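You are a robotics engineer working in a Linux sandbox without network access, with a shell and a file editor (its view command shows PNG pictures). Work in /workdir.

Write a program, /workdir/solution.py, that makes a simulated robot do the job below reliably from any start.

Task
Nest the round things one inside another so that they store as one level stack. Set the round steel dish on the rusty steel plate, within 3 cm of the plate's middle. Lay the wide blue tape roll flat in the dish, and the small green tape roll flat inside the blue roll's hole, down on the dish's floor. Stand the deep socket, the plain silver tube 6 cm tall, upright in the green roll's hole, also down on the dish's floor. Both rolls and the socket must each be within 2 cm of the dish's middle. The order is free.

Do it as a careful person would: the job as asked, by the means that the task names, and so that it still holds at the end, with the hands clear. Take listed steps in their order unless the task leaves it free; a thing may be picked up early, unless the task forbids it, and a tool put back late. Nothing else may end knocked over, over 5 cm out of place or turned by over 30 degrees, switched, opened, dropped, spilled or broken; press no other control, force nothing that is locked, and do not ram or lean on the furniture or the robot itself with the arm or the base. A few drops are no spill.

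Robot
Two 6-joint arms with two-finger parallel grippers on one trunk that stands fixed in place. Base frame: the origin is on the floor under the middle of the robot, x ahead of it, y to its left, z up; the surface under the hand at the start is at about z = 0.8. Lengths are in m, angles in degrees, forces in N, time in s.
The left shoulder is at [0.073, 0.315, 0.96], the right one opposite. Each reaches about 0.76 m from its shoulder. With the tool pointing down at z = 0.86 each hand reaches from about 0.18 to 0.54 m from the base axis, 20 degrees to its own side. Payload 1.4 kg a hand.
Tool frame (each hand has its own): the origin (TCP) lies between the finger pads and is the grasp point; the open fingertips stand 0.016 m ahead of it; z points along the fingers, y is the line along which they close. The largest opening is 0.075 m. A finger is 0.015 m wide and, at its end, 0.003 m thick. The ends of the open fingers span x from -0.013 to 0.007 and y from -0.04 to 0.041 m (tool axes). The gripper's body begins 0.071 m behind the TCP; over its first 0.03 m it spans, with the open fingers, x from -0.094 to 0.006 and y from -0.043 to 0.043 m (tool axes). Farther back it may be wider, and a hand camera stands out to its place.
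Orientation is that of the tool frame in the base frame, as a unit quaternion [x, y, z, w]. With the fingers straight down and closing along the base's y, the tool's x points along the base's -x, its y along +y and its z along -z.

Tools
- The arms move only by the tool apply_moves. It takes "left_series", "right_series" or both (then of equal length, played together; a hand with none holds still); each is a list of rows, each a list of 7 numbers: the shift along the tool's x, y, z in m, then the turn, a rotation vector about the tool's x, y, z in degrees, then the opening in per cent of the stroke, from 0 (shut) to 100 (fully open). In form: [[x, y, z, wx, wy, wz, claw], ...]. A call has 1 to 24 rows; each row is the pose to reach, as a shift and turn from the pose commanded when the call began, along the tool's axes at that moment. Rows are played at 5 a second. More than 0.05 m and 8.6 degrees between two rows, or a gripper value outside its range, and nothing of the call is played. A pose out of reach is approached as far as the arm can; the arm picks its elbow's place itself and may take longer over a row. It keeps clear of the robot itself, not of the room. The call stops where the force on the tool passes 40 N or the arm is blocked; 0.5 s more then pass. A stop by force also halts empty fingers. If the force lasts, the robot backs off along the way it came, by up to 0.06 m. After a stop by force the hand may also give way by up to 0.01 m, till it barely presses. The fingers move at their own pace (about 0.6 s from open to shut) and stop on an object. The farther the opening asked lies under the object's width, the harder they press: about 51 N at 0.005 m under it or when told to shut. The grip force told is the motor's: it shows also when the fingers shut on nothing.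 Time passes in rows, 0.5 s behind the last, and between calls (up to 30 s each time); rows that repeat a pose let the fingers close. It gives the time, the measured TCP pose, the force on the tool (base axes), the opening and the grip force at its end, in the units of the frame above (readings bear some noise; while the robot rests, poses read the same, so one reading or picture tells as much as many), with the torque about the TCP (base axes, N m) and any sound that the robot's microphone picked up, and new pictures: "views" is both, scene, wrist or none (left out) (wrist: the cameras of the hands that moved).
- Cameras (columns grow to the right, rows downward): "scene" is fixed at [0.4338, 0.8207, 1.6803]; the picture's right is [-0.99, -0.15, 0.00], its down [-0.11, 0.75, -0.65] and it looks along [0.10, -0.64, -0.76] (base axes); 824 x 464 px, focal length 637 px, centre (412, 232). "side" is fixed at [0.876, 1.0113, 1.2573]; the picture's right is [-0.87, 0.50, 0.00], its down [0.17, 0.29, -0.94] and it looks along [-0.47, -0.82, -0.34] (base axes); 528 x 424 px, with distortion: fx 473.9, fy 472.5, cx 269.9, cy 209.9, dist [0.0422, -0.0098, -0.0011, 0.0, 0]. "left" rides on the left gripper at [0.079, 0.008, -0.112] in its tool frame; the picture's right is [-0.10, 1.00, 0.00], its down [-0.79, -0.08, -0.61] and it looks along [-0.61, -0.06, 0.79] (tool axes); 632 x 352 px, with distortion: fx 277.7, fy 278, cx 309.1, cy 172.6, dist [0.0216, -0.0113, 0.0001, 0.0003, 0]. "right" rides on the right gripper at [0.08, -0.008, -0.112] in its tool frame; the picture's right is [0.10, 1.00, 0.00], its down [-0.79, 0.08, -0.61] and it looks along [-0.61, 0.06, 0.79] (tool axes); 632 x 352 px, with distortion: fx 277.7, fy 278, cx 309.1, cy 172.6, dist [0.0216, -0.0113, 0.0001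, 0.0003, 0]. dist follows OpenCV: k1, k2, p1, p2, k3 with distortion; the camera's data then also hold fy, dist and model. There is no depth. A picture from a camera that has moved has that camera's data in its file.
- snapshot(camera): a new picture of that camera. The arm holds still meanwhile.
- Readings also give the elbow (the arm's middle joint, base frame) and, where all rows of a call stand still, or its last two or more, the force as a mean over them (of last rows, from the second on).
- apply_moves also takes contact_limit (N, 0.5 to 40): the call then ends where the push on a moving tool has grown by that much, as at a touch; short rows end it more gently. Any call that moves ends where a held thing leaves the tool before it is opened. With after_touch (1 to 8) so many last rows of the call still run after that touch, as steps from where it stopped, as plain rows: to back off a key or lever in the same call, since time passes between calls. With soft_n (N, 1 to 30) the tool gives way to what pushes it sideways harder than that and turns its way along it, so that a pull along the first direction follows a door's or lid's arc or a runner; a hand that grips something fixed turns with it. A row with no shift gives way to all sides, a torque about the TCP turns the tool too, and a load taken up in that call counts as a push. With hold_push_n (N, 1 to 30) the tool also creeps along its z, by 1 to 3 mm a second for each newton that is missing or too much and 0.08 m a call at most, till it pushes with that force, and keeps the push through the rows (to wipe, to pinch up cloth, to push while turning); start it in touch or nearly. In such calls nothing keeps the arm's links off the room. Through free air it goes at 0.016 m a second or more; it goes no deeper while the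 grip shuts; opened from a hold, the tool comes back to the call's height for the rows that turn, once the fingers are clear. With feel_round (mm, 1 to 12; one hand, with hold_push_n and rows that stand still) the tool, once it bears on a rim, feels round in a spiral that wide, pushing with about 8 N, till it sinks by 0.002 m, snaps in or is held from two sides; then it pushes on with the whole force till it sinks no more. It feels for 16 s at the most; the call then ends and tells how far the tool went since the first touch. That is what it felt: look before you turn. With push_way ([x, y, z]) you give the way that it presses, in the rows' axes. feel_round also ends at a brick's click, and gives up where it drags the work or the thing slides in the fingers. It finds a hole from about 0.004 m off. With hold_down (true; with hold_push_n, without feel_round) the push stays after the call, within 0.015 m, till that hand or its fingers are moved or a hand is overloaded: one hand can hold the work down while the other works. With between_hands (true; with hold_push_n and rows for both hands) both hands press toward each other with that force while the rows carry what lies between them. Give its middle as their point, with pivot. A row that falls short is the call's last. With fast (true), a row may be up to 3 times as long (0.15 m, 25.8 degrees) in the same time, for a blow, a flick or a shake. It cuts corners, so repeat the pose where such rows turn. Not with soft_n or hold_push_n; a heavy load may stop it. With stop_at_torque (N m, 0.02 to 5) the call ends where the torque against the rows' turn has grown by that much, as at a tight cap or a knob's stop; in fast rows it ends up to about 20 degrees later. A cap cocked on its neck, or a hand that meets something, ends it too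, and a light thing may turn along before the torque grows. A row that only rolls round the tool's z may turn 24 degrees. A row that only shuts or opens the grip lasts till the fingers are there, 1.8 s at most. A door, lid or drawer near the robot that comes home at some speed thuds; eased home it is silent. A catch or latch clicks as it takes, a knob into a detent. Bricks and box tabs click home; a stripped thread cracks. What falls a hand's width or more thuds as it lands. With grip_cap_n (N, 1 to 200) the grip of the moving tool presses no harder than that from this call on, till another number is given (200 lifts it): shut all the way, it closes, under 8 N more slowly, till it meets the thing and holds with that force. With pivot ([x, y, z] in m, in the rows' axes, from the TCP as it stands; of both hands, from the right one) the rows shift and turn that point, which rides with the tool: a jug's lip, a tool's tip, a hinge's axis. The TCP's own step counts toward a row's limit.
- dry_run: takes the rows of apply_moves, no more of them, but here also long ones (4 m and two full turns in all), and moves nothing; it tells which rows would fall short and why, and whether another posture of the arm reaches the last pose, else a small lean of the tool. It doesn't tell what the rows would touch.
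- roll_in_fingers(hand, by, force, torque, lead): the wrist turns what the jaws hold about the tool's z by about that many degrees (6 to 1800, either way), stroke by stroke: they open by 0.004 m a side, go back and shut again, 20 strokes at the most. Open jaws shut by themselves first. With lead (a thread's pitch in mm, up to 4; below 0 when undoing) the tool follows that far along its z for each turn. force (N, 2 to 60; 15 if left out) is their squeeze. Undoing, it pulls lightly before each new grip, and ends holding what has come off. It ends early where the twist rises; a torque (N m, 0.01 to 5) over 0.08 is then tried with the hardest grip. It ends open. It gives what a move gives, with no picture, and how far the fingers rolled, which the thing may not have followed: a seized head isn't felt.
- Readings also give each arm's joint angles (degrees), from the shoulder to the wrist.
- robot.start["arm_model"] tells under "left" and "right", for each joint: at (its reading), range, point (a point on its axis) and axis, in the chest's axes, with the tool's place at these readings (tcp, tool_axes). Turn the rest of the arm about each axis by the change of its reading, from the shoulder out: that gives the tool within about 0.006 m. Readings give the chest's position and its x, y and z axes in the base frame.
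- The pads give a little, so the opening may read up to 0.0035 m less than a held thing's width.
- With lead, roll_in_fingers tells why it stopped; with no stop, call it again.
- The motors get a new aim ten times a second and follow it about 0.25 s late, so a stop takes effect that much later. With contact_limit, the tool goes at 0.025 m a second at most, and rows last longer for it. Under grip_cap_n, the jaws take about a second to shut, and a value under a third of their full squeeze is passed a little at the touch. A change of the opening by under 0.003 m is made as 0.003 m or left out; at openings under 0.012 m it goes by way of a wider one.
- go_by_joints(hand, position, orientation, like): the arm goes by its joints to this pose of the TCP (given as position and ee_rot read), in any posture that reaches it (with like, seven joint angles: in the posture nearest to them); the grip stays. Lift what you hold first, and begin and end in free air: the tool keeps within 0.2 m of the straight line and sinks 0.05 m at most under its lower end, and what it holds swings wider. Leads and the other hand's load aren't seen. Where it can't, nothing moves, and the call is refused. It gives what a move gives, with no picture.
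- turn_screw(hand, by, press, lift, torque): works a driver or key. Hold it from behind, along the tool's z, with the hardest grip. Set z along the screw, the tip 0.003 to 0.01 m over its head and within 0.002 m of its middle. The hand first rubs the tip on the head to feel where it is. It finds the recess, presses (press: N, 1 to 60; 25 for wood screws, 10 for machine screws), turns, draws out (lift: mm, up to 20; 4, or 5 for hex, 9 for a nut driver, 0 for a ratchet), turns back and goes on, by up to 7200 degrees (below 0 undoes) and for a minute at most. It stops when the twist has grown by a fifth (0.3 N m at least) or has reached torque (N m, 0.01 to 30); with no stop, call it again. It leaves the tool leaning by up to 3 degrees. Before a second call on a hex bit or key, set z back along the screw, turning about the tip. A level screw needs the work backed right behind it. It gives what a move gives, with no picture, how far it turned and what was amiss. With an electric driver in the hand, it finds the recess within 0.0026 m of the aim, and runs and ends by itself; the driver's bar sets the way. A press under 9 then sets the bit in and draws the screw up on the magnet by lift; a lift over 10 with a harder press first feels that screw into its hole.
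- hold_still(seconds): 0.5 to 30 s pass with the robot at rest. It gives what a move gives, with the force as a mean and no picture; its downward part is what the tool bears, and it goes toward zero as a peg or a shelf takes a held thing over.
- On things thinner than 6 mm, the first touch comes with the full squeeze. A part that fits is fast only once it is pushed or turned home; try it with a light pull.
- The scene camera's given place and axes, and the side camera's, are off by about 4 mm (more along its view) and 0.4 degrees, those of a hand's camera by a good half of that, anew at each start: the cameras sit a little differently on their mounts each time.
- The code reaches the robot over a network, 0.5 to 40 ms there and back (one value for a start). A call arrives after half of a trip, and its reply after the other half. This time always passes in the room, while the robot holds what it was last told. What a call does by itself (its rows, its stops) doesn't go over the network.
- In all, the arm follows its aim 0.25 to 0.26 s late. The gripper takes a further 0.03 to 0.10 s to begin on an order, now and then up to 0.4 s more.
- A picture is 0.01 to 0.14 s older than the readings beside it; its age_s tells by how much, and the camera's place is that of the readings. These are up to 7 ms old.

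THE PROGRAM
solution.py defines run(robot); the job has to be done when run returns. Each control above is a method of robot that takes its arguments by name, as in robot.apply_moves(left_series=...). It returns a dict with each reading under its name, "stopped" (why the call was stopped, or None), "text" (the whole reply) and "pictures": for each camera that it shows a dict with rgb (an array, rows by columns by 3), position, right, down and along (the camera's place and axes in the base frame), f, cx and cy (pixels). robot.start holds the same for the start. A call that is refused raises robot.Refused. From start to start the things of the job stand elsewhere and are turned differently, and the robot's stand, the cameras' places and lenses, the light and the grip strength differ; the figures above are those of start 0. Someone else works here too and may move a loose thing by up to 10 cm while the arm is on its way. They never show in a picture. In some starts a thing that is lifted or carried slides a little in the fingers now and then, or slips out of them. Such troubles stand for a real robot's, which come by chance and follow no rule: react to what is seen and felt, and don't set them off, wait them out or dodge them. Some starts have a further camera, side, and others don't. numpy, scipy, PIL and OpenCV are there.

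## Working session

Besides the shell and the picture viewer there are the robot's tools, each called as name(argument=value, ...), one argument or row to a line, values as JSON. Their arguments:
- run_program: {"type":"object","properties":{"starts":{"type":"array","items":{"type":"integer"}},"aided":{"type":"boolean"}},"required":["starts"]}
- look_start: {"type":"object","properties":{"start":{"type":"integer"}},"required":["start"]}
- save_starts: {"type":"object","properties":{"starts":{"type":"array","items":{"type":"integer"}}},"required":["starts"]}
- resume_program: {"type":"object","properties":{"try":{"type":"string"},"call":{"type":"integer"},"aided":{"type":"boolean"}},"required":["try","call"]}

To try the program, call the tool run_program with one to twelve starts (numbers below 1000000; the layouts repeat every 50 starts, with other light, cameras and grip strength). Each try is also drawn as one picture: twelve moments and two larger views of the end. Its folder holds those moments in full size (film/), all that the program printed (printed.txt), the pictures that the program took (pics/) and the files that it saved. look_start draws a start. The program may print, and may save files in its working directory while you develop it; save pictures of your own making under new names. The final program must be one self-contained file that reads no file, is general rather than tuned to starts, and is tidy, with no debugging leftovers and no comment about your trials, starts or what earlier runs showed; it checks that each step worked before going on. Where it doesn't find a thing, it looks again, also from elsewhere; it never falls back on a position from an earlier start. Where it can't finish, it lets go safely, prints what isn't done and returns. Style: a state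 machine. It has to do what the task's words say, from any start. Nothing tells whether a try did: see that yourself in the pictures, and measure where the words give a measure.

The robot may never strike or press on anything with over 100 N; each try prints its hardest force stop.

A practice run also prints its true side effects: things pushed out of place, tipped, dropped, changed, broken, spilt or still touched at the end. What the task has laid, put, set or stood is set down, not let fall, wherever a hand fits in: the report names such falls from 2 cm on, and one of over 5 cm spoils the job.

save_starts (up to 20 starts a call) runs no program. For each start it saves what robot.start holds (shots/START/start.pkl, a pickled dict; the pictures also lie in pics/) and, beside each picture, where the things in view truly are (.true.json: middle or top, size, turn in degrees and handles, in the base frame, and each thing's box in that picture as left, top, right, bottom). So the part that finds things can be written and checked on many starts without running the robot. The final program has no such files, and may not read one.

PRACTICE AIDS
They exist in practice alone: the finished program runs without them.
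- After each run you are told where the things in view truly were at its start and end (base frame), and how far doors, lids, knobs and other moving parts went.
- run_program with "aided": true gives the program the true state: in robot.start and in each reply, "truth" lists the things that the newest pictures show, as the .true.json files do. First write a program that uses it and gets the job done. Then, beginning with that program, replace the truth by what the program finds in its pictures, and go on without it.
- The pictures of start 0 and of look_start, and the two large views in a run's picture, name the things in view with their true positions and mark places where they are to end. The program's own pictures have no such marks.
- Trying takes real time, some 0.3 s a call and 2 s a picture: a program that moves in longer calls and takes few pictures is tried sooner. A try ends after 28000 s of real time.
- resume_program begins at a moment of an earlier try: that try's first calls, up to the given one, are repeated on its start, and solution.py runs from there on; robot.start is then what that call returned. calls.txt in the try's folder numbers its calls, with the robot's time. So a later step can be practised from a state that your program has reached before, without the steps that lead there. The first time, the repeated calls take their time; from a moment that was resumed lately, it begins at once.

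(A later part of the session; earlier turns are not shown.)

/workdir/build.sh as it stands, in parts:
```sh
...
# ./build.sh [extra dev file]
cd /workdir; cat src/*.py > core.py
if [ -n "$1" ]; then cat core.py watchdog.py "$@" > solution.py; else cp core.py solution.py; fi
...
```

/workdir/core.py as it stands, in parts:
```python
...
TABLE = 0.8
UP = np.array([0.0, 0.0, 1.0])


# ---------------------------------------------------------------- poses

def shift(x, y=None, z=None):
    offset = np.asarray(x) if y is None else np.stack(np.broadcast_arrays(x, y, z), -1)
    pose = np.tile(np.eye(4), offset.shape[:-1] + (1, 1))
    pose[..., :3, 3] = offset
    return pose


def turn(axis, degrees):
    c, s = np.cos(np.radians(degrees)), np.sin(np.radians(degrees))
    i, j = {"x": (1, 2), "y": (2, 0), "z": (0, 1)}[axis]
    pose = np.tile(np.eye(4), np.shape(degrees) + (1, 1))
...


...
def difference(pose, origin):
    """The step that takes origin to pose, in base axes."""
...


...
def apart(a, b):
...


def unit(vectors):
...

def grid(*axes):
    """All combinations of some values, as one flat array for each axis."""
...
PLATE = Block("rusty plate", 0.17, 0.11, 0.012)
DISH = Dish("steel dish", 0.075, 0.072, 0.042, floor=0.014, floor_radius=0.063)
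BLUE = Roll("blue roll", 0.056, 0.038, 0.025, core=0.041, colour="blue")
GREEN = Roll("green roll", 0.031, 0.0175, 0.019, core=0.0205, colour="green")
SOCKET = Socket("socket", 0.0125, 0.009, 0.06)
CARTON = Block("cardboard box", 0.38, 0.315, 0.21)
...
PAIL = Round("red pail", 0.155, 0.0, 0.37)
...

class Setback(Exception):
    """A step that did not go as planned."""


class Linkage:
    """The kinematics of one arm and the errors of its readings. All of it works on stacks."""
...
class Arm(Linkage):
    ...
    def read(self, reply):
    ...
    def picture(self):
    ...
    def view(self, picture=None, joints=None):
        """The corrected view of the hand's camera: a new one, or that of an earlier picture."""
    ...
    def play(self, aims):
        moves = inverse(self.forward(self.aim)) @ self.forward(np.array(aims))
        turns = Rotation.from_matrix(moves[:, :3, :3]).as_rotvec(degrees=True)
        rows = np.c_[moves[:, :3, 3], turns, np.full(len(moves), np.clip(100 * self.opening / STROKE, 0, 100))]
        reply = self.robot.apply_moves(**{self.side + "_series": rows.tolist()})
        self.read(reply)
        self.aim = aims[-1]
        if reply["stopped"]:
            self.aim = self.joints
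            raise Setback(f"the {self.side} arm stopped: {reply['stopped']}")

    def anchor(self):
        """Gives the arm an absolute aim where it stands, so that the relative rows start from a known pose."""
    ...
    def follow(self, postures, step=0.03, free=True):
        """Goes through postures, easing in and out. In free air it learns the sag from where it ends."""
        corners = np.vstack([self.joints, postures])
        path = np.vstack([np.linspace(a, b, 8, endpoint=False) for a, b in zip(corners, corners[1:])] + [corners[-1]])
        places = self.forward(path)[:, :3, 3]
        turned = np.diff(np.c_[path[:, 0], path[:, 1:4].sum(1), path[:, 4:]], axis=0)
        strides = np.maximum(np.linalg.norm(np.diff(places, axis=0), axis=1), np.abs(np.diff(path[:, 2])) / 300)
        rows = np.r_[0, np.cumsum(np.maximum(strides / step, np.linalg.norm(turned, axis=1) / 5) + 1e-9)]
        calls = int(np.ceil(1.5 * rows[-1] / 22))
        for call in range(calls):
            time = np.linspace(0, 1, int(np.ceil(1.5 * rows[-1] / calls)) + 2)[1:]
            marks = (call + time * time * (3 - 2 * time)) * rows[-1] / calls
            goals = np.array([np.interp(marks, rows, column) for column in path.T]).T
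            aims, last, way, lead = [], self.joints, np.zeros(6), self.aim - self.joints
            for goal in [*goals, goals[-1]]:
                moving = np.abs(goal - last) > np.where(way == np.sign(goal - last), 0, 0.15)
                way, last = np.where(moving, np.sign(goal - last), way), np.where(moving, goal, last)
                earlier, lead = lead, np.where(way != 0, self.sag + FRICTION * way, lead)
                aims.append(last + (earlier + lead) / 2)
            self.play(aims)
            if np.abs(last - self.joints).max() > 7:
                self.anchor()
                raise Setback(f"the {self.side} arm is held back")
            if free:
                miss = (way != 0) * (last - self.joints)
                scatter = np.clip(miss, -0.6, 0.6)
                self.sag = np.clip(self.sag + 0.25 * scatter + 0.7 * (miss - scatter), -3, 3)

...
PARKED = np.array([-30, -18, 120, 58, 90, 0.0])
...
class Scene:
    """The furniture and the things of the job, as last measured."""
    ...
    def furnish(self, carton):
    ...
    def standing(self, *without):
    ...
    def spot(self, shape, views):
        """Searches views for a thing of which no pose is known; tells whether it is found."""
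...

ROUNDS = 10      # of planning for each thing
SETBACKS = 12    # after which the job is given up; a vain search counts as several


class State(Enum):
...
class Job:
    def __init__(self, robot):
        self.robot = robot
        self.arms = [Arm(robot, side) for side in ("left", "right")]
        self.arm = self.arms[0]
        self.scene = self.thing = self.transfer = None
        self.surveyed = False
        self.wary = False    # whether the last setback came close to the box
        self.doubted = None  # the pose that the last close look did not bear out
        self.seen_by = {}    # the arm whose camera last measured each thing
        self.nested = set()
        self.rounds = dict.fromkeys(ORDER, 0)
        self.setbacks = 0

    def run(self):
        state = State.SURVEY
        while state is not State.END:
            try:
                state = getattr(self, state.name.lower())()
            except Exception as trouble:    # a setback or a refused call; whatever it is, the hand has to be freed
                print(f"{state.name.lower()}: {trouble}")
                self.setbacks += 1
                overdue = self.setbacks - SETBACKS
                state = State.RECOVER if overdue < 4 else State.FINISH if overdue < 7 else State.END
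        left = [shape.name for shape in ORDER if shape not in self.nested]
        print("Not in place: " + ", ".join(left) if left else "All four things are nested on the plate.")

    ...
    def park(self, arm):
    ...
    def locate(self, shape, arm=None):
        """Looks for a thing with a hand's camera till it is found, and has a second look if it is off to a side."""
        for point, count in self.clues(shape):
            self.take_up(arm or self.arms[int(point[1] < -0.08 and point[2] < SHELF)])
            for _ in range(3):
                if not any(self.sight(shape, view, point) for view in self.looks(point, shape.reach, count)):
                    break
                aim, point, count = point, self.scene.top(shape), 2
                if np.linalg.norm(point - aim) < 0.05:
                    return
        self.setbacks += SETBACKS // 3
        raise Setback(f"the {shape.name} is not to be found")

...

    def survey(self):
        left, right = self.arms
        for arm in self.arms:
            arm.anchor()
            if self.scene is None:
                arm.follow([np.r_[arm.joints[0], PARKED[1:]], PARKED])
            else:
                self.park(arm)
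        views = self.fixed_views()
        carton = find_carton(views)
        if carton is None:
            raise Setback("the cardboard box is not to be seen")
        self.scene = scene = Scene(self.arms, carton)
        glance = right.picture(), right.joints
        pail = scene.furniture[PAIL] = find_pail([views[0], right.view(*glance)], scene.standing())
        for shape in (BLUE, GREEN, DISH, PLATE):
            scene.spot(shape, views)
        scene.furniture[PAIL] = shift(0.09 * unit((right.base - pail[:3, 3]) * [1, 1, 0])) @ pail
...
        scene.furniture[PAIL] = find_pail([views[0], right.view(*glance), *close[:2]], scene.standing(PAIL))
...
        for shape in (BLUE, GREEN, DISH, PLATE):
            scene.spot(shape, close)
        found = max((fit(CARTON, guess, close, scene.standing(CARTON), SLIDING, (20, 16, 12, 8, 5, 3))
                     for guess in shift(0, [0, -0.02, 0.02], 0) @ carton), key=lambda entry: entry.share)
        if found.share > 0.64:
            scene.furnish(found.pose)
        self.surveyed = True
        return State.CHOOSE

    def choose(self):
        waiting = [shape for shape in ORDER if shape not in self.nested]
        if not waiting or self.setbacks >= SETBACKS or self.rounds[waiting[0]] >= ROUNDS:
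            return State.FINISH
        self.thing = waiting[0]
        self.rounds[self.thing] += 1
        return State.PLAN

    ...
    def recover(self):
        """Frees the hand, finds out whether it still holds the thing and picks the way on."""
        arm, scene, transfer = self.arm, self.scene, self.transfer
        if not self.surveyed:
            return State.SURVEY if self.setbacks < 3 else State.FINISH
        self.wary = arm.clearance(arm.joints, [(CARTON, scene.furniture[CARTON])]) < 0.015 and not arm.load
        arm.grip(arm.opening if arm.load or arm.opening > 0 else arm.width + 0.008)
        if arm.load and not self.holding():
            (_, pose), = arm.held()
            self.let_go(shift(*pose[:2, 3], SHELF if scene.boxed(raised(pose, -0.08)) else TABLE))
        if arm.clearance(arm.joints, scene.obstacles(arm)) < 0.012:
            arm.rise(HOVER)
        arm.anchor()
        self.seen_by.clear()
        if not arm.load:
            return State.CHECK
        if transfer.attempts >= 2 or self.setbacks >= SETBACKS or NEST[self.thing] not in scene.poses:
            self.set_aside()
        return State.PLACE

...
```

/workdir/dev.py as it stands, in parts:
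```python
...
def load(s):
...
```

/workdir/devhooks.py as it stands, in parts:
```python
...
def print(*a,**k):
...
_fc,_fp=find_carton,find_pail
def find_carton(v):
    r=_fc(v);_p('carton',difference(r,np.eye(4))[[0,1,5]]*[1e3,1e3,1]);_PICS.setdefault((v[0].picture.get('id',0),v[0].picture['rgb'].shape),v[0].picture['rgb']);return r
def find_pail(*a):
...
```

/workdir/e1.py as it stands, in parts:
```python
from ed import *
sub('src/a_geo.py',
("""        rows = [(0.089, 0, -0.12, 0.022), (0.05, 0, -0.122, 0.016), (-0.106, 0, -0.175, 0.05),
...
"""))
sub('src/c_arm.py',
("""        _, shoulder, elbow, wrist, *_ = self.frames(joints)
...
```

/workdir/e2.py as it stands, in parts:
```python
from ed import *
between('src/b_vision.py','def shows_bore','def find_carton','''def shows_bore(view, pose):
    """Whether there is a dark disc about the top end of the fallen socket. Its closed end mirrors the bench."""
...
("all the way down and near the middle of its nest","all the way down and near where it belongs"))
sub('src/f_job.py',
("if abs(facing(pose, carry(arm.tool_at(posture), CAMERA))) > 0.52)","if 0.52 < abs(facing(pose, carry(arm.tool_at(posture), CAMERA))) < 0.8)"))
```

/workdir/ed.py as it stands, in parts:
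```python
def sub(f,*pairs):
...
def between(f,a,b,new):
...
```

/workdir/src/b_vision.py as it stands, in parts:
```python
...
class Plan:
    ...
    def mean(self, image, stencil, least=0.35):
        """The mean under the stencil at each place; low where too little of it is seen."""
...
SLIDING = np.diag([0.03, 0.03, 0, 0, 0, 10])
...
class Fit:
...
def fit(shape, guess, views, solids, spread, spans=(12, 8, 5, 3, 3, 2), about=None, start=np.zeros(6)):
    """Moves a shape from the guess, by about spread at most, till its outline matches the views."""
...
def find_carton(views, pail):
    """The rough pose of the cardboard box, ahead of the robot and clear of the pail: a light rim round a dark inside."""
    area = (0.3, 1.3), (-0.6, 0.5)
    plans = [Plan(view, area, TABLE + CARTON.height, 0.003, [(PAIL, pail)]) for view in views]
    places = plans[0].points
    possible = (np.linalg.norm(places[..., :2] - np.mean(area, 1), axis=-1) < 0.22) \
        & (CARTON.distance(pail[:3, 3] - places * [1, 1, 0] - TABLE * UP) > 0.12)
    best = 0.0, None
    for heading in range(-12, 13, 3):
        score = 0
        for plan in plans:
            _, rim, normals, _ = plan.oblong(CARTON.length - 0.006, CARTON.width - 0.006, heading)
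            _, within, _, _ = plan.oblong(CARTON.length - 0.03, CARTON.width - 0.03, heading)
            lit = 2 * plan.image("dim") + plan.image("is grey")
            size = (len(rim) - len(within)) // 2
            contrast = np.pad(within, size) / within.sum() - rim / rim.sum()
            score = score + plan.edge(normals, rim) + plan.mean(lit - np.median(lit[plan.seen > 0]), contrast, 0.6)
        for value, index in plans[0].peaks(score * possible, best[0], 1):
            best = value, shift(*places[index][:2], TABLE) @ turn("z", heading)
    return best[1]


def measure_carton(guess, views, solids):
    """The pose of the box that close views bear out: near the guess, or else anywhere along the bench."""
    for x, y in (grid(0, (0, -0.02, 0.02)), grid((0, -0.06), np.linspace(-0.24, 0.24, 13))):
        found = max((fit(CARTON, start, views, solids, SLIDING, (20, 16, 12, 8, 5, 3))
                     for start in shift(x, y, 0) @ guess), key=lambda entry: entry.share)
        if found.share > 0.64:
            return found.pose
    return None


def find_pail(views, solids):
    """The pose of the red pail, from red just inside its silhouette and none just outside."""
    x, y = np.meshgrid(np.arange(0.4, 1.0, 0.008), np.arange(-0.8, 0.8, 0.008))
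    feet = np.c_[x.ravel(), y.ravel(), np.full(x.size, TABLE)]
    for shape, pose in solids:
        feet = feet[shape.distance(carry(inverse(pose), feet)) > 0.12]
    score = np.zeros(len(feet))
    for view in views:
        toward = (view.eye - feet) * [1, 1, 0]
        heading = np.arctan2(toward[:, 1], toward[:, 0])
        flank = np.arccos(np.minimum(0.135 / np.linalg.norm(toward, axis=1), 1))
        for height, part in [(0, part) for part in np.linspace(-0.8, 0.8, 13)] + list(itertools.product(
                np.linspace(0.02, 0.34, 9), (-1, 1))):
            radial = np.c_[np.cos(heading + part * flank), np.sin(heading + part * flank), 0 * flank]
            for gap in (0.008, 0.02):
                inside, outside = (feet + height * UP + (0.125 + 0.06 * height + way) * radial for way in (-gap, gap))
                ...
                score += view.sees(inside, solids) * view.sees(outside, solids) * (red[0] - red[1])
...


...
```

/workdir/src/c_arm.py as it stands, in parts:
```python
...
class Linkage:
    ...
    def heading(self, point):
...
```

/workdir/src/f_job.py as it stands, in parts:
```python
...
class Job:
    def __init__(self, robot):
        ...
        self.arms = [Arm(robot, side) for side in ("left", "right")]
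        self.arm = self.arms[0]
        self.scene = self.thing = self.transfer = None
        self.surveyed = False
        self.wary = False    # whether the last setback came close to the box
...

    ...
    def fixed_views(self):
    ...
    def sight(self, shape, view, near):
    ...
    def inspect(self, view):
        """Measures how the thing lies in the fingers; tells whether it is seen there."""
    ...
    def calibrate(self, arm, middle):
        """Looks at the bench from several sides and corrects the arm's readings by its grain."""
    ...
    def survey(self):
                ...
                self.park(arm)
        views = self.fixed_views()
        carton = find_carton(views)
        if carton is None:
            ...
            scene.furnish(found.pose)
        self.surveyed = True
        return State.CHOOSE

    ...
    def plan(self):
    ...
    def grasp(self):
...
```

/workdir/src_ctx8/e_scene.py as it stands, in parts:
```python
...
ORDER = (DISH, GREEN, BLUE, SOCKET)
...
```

```bash
cd /workdir && cat > /tmp/e.py <<'EOF'
from ed import *
between('src/b_vision.py','def measure_carton(','def find_pail(','''def measure_carton(guess, views, solids):
    """The pose of the box that close views bear out, if any: near the guess, or else anywhere along the bench."""
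    found = Fit(guess, 0.0, 0.0, 0.0)
    for x, y in (grid(0, (0, -0.02, 0.02)), grid((0, -0.06), np.linspace(-0.24, 0.24, 13))):
        if found.share < 0.68:
            fits = (fit(CARTON, start, views, solids, SLIDING, (20, 16, 12, 8, 5, 3)) for start in shift(x, y, 0) @ guess)
            found = max(found, *fits, key=lambda entry: entry.share)
    return found.pose if found.share > 0.64 or apart(found.pose, guess) < 0.04 else None


''')
between('src/f_job.py','        views = self.fixed_views()\n        carton','        self.surveyed = True','''        views, glance = self.fixed_views(), (right.picture(), right.joints)
        carton = find_carton(views, find_pail([views[0], right.view(*glance)], []))
        if carton is None:
            raise Setback("the cardboard box is not to be seen")
        self.scene = scene = Scene(self.arms, carton)
        pail = scene.furniture[PAIL] = find_pail([views[0], right.view(*glance)], scene.standing())
        for shape in (BLUE, GREEN, DISH, PLATE):
            scene.spot(shape, views)
        scene.furniture[PAIL] = shift(0.09 * unit((right.base - pail[:3, 3]) * [1, 1, 0])) @ pail
        close = self.calibrate(right, -0.12 + 0.08 * self.setbacks)
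        scene.furniture[PAIL] = find_pail([views[0], right.view(*glance), *close[:2]], scene.standing(PAIL))
        close += self.calibrate(left, 0.2 + 0.08 * self.setbacks)
        for shape in (BLUE, GREEN, DISH, PLATE):
            scene.spot(shape, close)
        carton = measure_carton(carton, close, scene.standing(CARTON))
        if carton is None:
            raise Setback("the cardboard box is not where it seemed to be")
        scene.furnish(carton)
        scene.furniture[PAIL] = find_pail([views[0], right.view(*glance), *close[:2]], scene.standing(PAIL))
''')
sub('devhooks.py',('def find_carton(v):\n    r=_fc(v)','def find_carton(v,p):\n    r=_fc(v,p)'))
EOF
PYTHONPATH=. python3 /tmp/e.py; ./build.sh devhooks.py; cat > cg2.py <<'EOF'
from cg import *
for run in sys.argv[1:]:
    j,V=survey('runs/'+run);true=j.scene.furniture[CARTON];sol=j.scene.standing(CARTON,SOCKET);g=shift(.038,-.232,0)@true@turn('z',9);t=time.time()
    x,y=grid((0,-.06),np.linspace(-.24,.24,13));R=[fit(CARTON,s,V,sol,SLIDING,(20,16,12,8,5,3)) for s in shift(x,y,0)@g]
    print(run,'%.0fs'%(time.time()-t),*['%s%.2f'%((difference(f.pose,true)[[0,1,5]]*[1000,1000,1]).round().astype(int).tolist(),f.share) for f in sorted(R,key=lambda f:-f.share)[:7]],flush=True)
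EOF
(timeout 560 python3 cg2.py 029_start308 025_start156 029_start312 > /tmp/a.txt 2>&1 & timeout 560 python3 cg2.py 025_start169 026_start200 029_start333 > /tmp/b.txt 2>&1; wait); cat /tmp/a.txt /tmp/b.txt; python3 - <<'EOF'
import glob,re,numpy as np
from dev import load
o=[]
for r in sorted(glob.glob('runs/02[356]_*')):
    s=int(r.split('start')[1]);so=np.array(load(s%50)[1]['deep socket']['centre'])*1000
    for l in open(r+'/log.txt'):
        n=[float(x) for x in re.findall(r'-?\d+\.\d*',l.split(']',1)[1])]
        if 'furniture' in l: o.append((s,np.round(np.array(n[-2:])-[so[0]-44,so[1]-515]).astype(int).tolist()))
print([x for x in o if np.hypot(*x[1])>15],len(o))
EOF
```

```text
029_start308 8s [4, -2, 0]0.75 [4, -2, 0]0.73 [4, -2, 0]0.73 [4, -58, 0]0.59 [4, -35, 0]0.57 [4, -4, 0]0.55 [-15, -148, 9]0.44
025_start156 8s [2, 3, 0]0.70 [2, 3, 0]0.70 [2, -27, 0]0.60 [2, -27, 0]0.60 [1, -27, 0]0.60 [-2, -28, -2]0.55 [1, -45, 0]0.52
029_start312 9s [4, -2, 0]0.74 [4, -2, 0]0.73 [4, 1, 0]0.72 [4, 1, 0]0.72 [4, -61, -1]0.61 [4, -30, 0]0.57 [-17, -130, 10]0.50
025_start169 8s [2, -4, 0]0.81 [2, -4, 0]0.81 [2, -4, 0]0.79 [2, -38, 0]0.69 [2, -38, 0]0.69 [2, -38, 0]0.69 [2, -64, 0]0.59
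026_start200 9s [5, -5, -1]0.71 [4, -7, -1]0.68 [-30, -66, 9]0.47 [-30, -53, 8]0.44 [-23, -108, 9]0.42 [39, -433, -25]0.38 [-10, -193, 9]0.34
029_start333 8s [4, -1, 0]0.87 [4, -1, 0]0.86 [4, -4, 0]0.84 [4, -42, 0]0.61 [5, -60, 1]0.56 [6, -86, 1]0.55 [-34, -30, 9]0.39
[(180, [-16, 2]), (217, [-12, 10])] 36
```

```bash
cd /workdir && cat > /tmp/e.py <<'EOF'
from ed import *
between('src/b_vision.py','def measure_carton(','def find_pail(','''def measure_carton(guess, views, solids):
    """The pose of the box that close views bear out, if any. It is sought along the bench, far beyond the guess."""
    starts = shift(*grid((0, -0.06), np.linspace(-0.24, 0.24, 17)), 0) @ guess
    fits = (fit(CARTON, start, views, solids, SLIDING, (20, 16, 12, 8, 5, 3)) for start in starts)
    found = max(fits, key=lambda entry: entry.share)
    return found.pose if found.share > 0.64 or apart(found.pose, guess) < 0.04 else None


''')
between('src/f_job.py','    def survey(self):','    def choose(self):','''    def survey(self):
        """Finds the furniture from afar, calibrates both hands and measures it again from close by."""
        left, right = self.arms
        aside, self.surveys = 0.08 * self.surveys, self.surveys + 1
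        for arm in self.arms:
            arm.anchor()
            if self.scene is None:
                arm.follow([np.r_[arm.joints[0], PARKED[1:]], PARKED])
            else:
                self.park(arm)
        views, glance = self.fixed_views(), (right.picture(), right.joints)

        def pail(solids, close=()):
            return find_pail([views[0], right.view(*glance), *close[:2]], solids)

        self.scene = scene = Scene(self.arms, find_carton(views, pail([])))
        rough = scene.furniture[PAIL] = pail(scene.standing())
        for shape in (BLUE, GREEN, DISH, PLATE):
            scene.spot(shape, views)
        scene.furniture[PAIL] = shift(0.09 * unit((right.base - rough[:3, 3]) * LEVEL)) @ rough    # to be safe
        close = self.calibrate(right, aside - 0.12)
        scene.furniture[PAIL] = pail(scene.standing(PAIL), close)
        close += self.calibrate(left, aside + 0.2)
        scene.furnish(measure_carton(scene.furniture[CARTON], close, scene.standing(CARTON)))
        scene.furniture[PAIL] = pail(scene.standing(PAIL), close)
        for shape in (BLUE, GREEN, DISH, PLATE):
            scene.spot(shape, close)
        self.surveyed = True
        return State.CHOOSE

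''')
sub('src/b_vision.py',('''    return found.pose if found.share > 0.64 or apart(found.pose, guess) < 0.04 else None
''','''    if found.share < 0.64 and apart(found.pose, guess) > 0.04:
        raise Setback("the cardboard box is not where it seemed to be")
    return found.pose
'''),('bear out, if any. It','bear out. It'),
('''            best = value, shift(*places[index][:2], TABLE) @ turn("z", heading)
''','''            best = value, shift(*places[index][:2], TABLE) @ turn("z", heading)
    if best[1] is None:
        raise Setback("the cardboard box is not to be seen")
'''))
sub('src/c_arm.py',('''class Setback(Exception):
    """A step that did not go as planned."""


''',''),
('''            raise Setback(f"the {self.side} arm stopped: {reply['stopped']}")''',
 '''            raise Setback(f"the {self.side} arm stopped: {reply['stopped']}", 1 if self.load else KNOCK)'''),
('''raise Setback(f"the {self.side} arm is held back")''','''raise Setback(f"the {self.side} arm is held back", KNOCK)'''))
sub('src/a_geo.py',('''UP = np.array([0.0, 0.0, 1.0])
''','''UP = np.array([0.0, 0.0, 1.0])
LEVEL = np.array([1.0, 1.0, 0.0])    # as a factor, it leaves the level part of a vector

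PATIENCE = 12    # the weight of setbacks at which the job is given up
KNOCK = 3
VAIN_SEARCH = 5


class Setback(Exception):
    """A step that did not go as planned."""

    def __init__(self, what, weight=1):
        super().__init__(what)
        self.weight = weight
'''))
sub('src/f_job.py',('''ROUNDS = 10      # of planning for each thing
SETBACKS = 12    # after which the job is given up; a vain search counts as several
''','''ROUNDS = 10    # of planning for each thing
SURVEYS = 3
'''),('''        self.setbacks += SETBACKS // 3
        raise Setback(f"the {shape.name} is not to be found")''','''        raise Setback(f"the {shape.name} is not to be found", VAIN_SEARCH)'''),
('''                self.setbacks += 1
''','''                self.setbacks += getattr(trouble, "weight", 1)
'''),('''        self.setbacks = 0
''','''        self.surveys = self.setbacks = 0
'''),('State.SURVEY if self.setbacks < 3','State.SURVEY if self.surveys < SURVEYS'))
import re,glob
for f in glob.glob('src/*.py'):
    s=open(f).read();s=s.replace('SETBACKS','PATIENCE').replace('* [1, 1, 0]','* LEVEL');open(f,'w').write(s)
EOF
PYTHONPATH=. python3 /tmp/e.py; ./build.sh devhooks.py; grep -n "LEVEL" core.py | cut -c1-150; awk 'length>120{print FILENAME": "FNR": "$0}' src/*.py
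```

```text
22:LEVEL = np.array([1.0, 1.0, 0.0])    # as a factor, it leaves the level part of a vector
579:    wood = circle(0.05, TABLE, "", 48).points + discs.mean((0, 1)) * LEVEL
590:        & (CARTON.distance(pail[:3, 3] - places * LEVEL - TABLE * UP) > 0.12)
626:        toward = (view.eye - feet) * LEVEL
922:        inward = unit((self.base - self.tool[:3, 3]) * LEVEL)
932:        inward = unit((self.base - tools[:, :3, 3]) * LEVEL)
1553:        aside = 0.0025 * unit((self.arm.tool - self.arm.held()[0][1])[:3, 3] * LEVEL)
1596:        scene.furniture[PAIL] = shift(0.09 * unit((right.base - rough[:3, 3]) * LEVEL)) @ rough    # to be safe
src/a_geo.py: 283:         rows = [(0.089, 0, -0.12, 0.022), (0.05, 0, -0.122, 0.016), (-0.044, 0, -0.12, 0.04), (-0.044, 0, -0.167, 0.045)]
src/b_vision.py: 273:         means = [[plan.mean(np.clip(image, 0, 1), (np.abs(u - a) < c) & (np.abs(v - b) < d), least) for a, b, c, d in patches]
src/b_vision.py: 295:     """The rough pose of the cardboard box, ahead of the robot and clear of the pail: a light rim round a dark inside."""
src/c_arm.py: 265:         for level, *pulls in itertools.product(tools[:, 2, 3].min() + np.array([0, 0.02, 0.04, 0.07, 0.11, 0.16, 0.22, 0.3]),
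src/c_arm.py: 270:                 routes.append((np.linalg.norm(steps * [1, 1, 2], axis=1).sum() + 0.01, np.vstack([ends[0], vias, goal])))
src/e_scene.py: 152:         """The fit of a thing near a guess, if it is good. From close by, the socket mirrors the bench that it stands on."""
src/e_scene.py: 176:         """Searches a view for the socket on its side, which keeps the way round that it had; tells whether it is found."""
src/f_job.py: 197:         return abs(arm.width - self.transfer.grasp.width) < 0.006 and (self.inspect(arm.view()) or self.thing is not DISH)
src/f_job.py: 232:             solids.append((replace(CARTON, length=CARTON.length + berth, width=CARTON.width + berth), scene.furniture[CARTON]))
src/f_job.py: 286:         tips = turn("z", arm.heading(pose[:3, 3]) + swing) @ shift(inset - self.thing.inner, 0, self.thing.height - 0.01)
src/f_job.py: 489:                     lost = {shape for shape in (*ORDER, PLATE) if shape in doubts and not scene.sight(shape, view, point)}
```

```bash
cd /workdir && cat > /tmp/e.py <<'EOF'
from ed import *
sub('src/a_geo.py',('''        rows = [(0.089, 0, -0.12, 0.022), (0.05, 0, -0.122, 0.016), (-0.044, 0, -0.12, 0.04), (-0.044, 0, -0.167, 0.045)]
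''','''        rows = [(0.089, 0, -0.12, 0.022), (0.05, 0, -0.122, 0.016)]    # the camera and its arm
        rows += [(-0.044, 0, -0.12, 0.04), (-0.044, 0, -0.167, 0.045)]
'''))
sub('src/b_vision.py',('''        means = [[plan.mean(np.clip(image, 0, 1), (np.abs(u - a) < c) & (np.abs(v - b) < d), least) for a, b, c, d in patches]
                 for image''','''        means = [[plan.mean(np.clip(image, 0, 1), (np.abs(u - along) < length) & (np.abs(v - across) < width), least)
                  for along, across, length, width in patches]
                 for image'''),
('"""The rough pose of the cardboard box, ahead of the robot and clear of the pail: a light rim round a dark inside."""',
 '"""The rough pose of the cardboard box: a light rim round a dark inside, ahead and clear of the pail."""'))
sub('src/c_arm.py',('''        for level, *pulls in itertools.product(tools[:, 2, 3].min() + np.array([0, 0.02, 0.04, 0.07, 0.11, 0.16, 0.22, 0.3]),
                                               *[(0, 0.05, 0.1, 0.17, 0.25)] * 2):
''','''        levels = tools[:, 2, 3].min() + np.array([0, 0.02, 0.04, 0.07, 0.11, 0.16, 0.22, 0.3])
        for level, pulls in itertools.product(levels, itertools.product((0, 0.05, 0.1, 0.17, 0.25), repeat=2)):
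'''),('''                routes.append((np.linalg.norm(steps * [1, 1, 2], axis=1).sum() + 0.01, np.vstack([ends[0], vias, goal])))
''','''                detour = np.linalg.norm(steps * [1, 1, 2], axis=1).sum() + 0.01
                routes.append((detour, np.vstack([ends[0], vias, goal])))
'''))
sub('src/e_scene.py',('"""The fit of a thing near a guess, if it is good. From close by, the socket mirrors the bench that it stands on."""',
'"""The fit of a thing near a guess, if it is good. From close by, the socket mirrors the bench under it."""'),
('"""Searches a view for the socket on its side, which keeps the way round that it had; tells whether it is found."""',
'"""Searches a view for the socket on its side and keeps its way round; tells whether it is found."""'))
sub('src/f_job.py',('''        arm = self.arm
        return abs(arm.width - self.transfer.grasp.width) < 0.006 and (self.inspect(arm.view()) or self.thing is not DISH)
''','''        gripping = abs(self.arm.width - self.transfer.grasp.width) < 0.006
        return gripping and (self.inspect(self.arm.view()) or self.thing is not DISH)
'''),('''            solids.append((replace(CARTON, length=CARTON.length + berth, width=CARTON.width + berth), scene.furniture[CARTON]))
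''','''            widened = replace(CARTON, length=CARTON.length + berth, width=CARTON.width + berth)
            solids.append((widened, scene.furniture[CARTON]))
'''),('''        tips = turn("z", arm.heading(pose[:3, 3]) + swing) @ shift(inset - self.thing.inner, 0, self.thing.height - 0.01)
        hooks = tips @ aimed''','''        tips = shift(inset - self.thing.inner, 0, self.thing.height - 0.01)
        hooks = turn("z", arm.heading(pose[:3, 3]) + swing) @ tips @ aimed'''),
('''                    lost = {shape for shape in (*ORDER, PLATE) if shape in doubts and not scene.sight(shape, view, point)}
''','''                    lost = {shape for shape in (*ORDER, PLATE)
                            if shape in doubts and not scene.sight(shape, view, point)}
'''))
EOF
PYTHONPATH=. python3 /tmp/e.py; ./build.sh devhooks.py; awk 'length>120{print FILENAME": "FNR": "$0}' src/*.py
```

```text
(no output)
```

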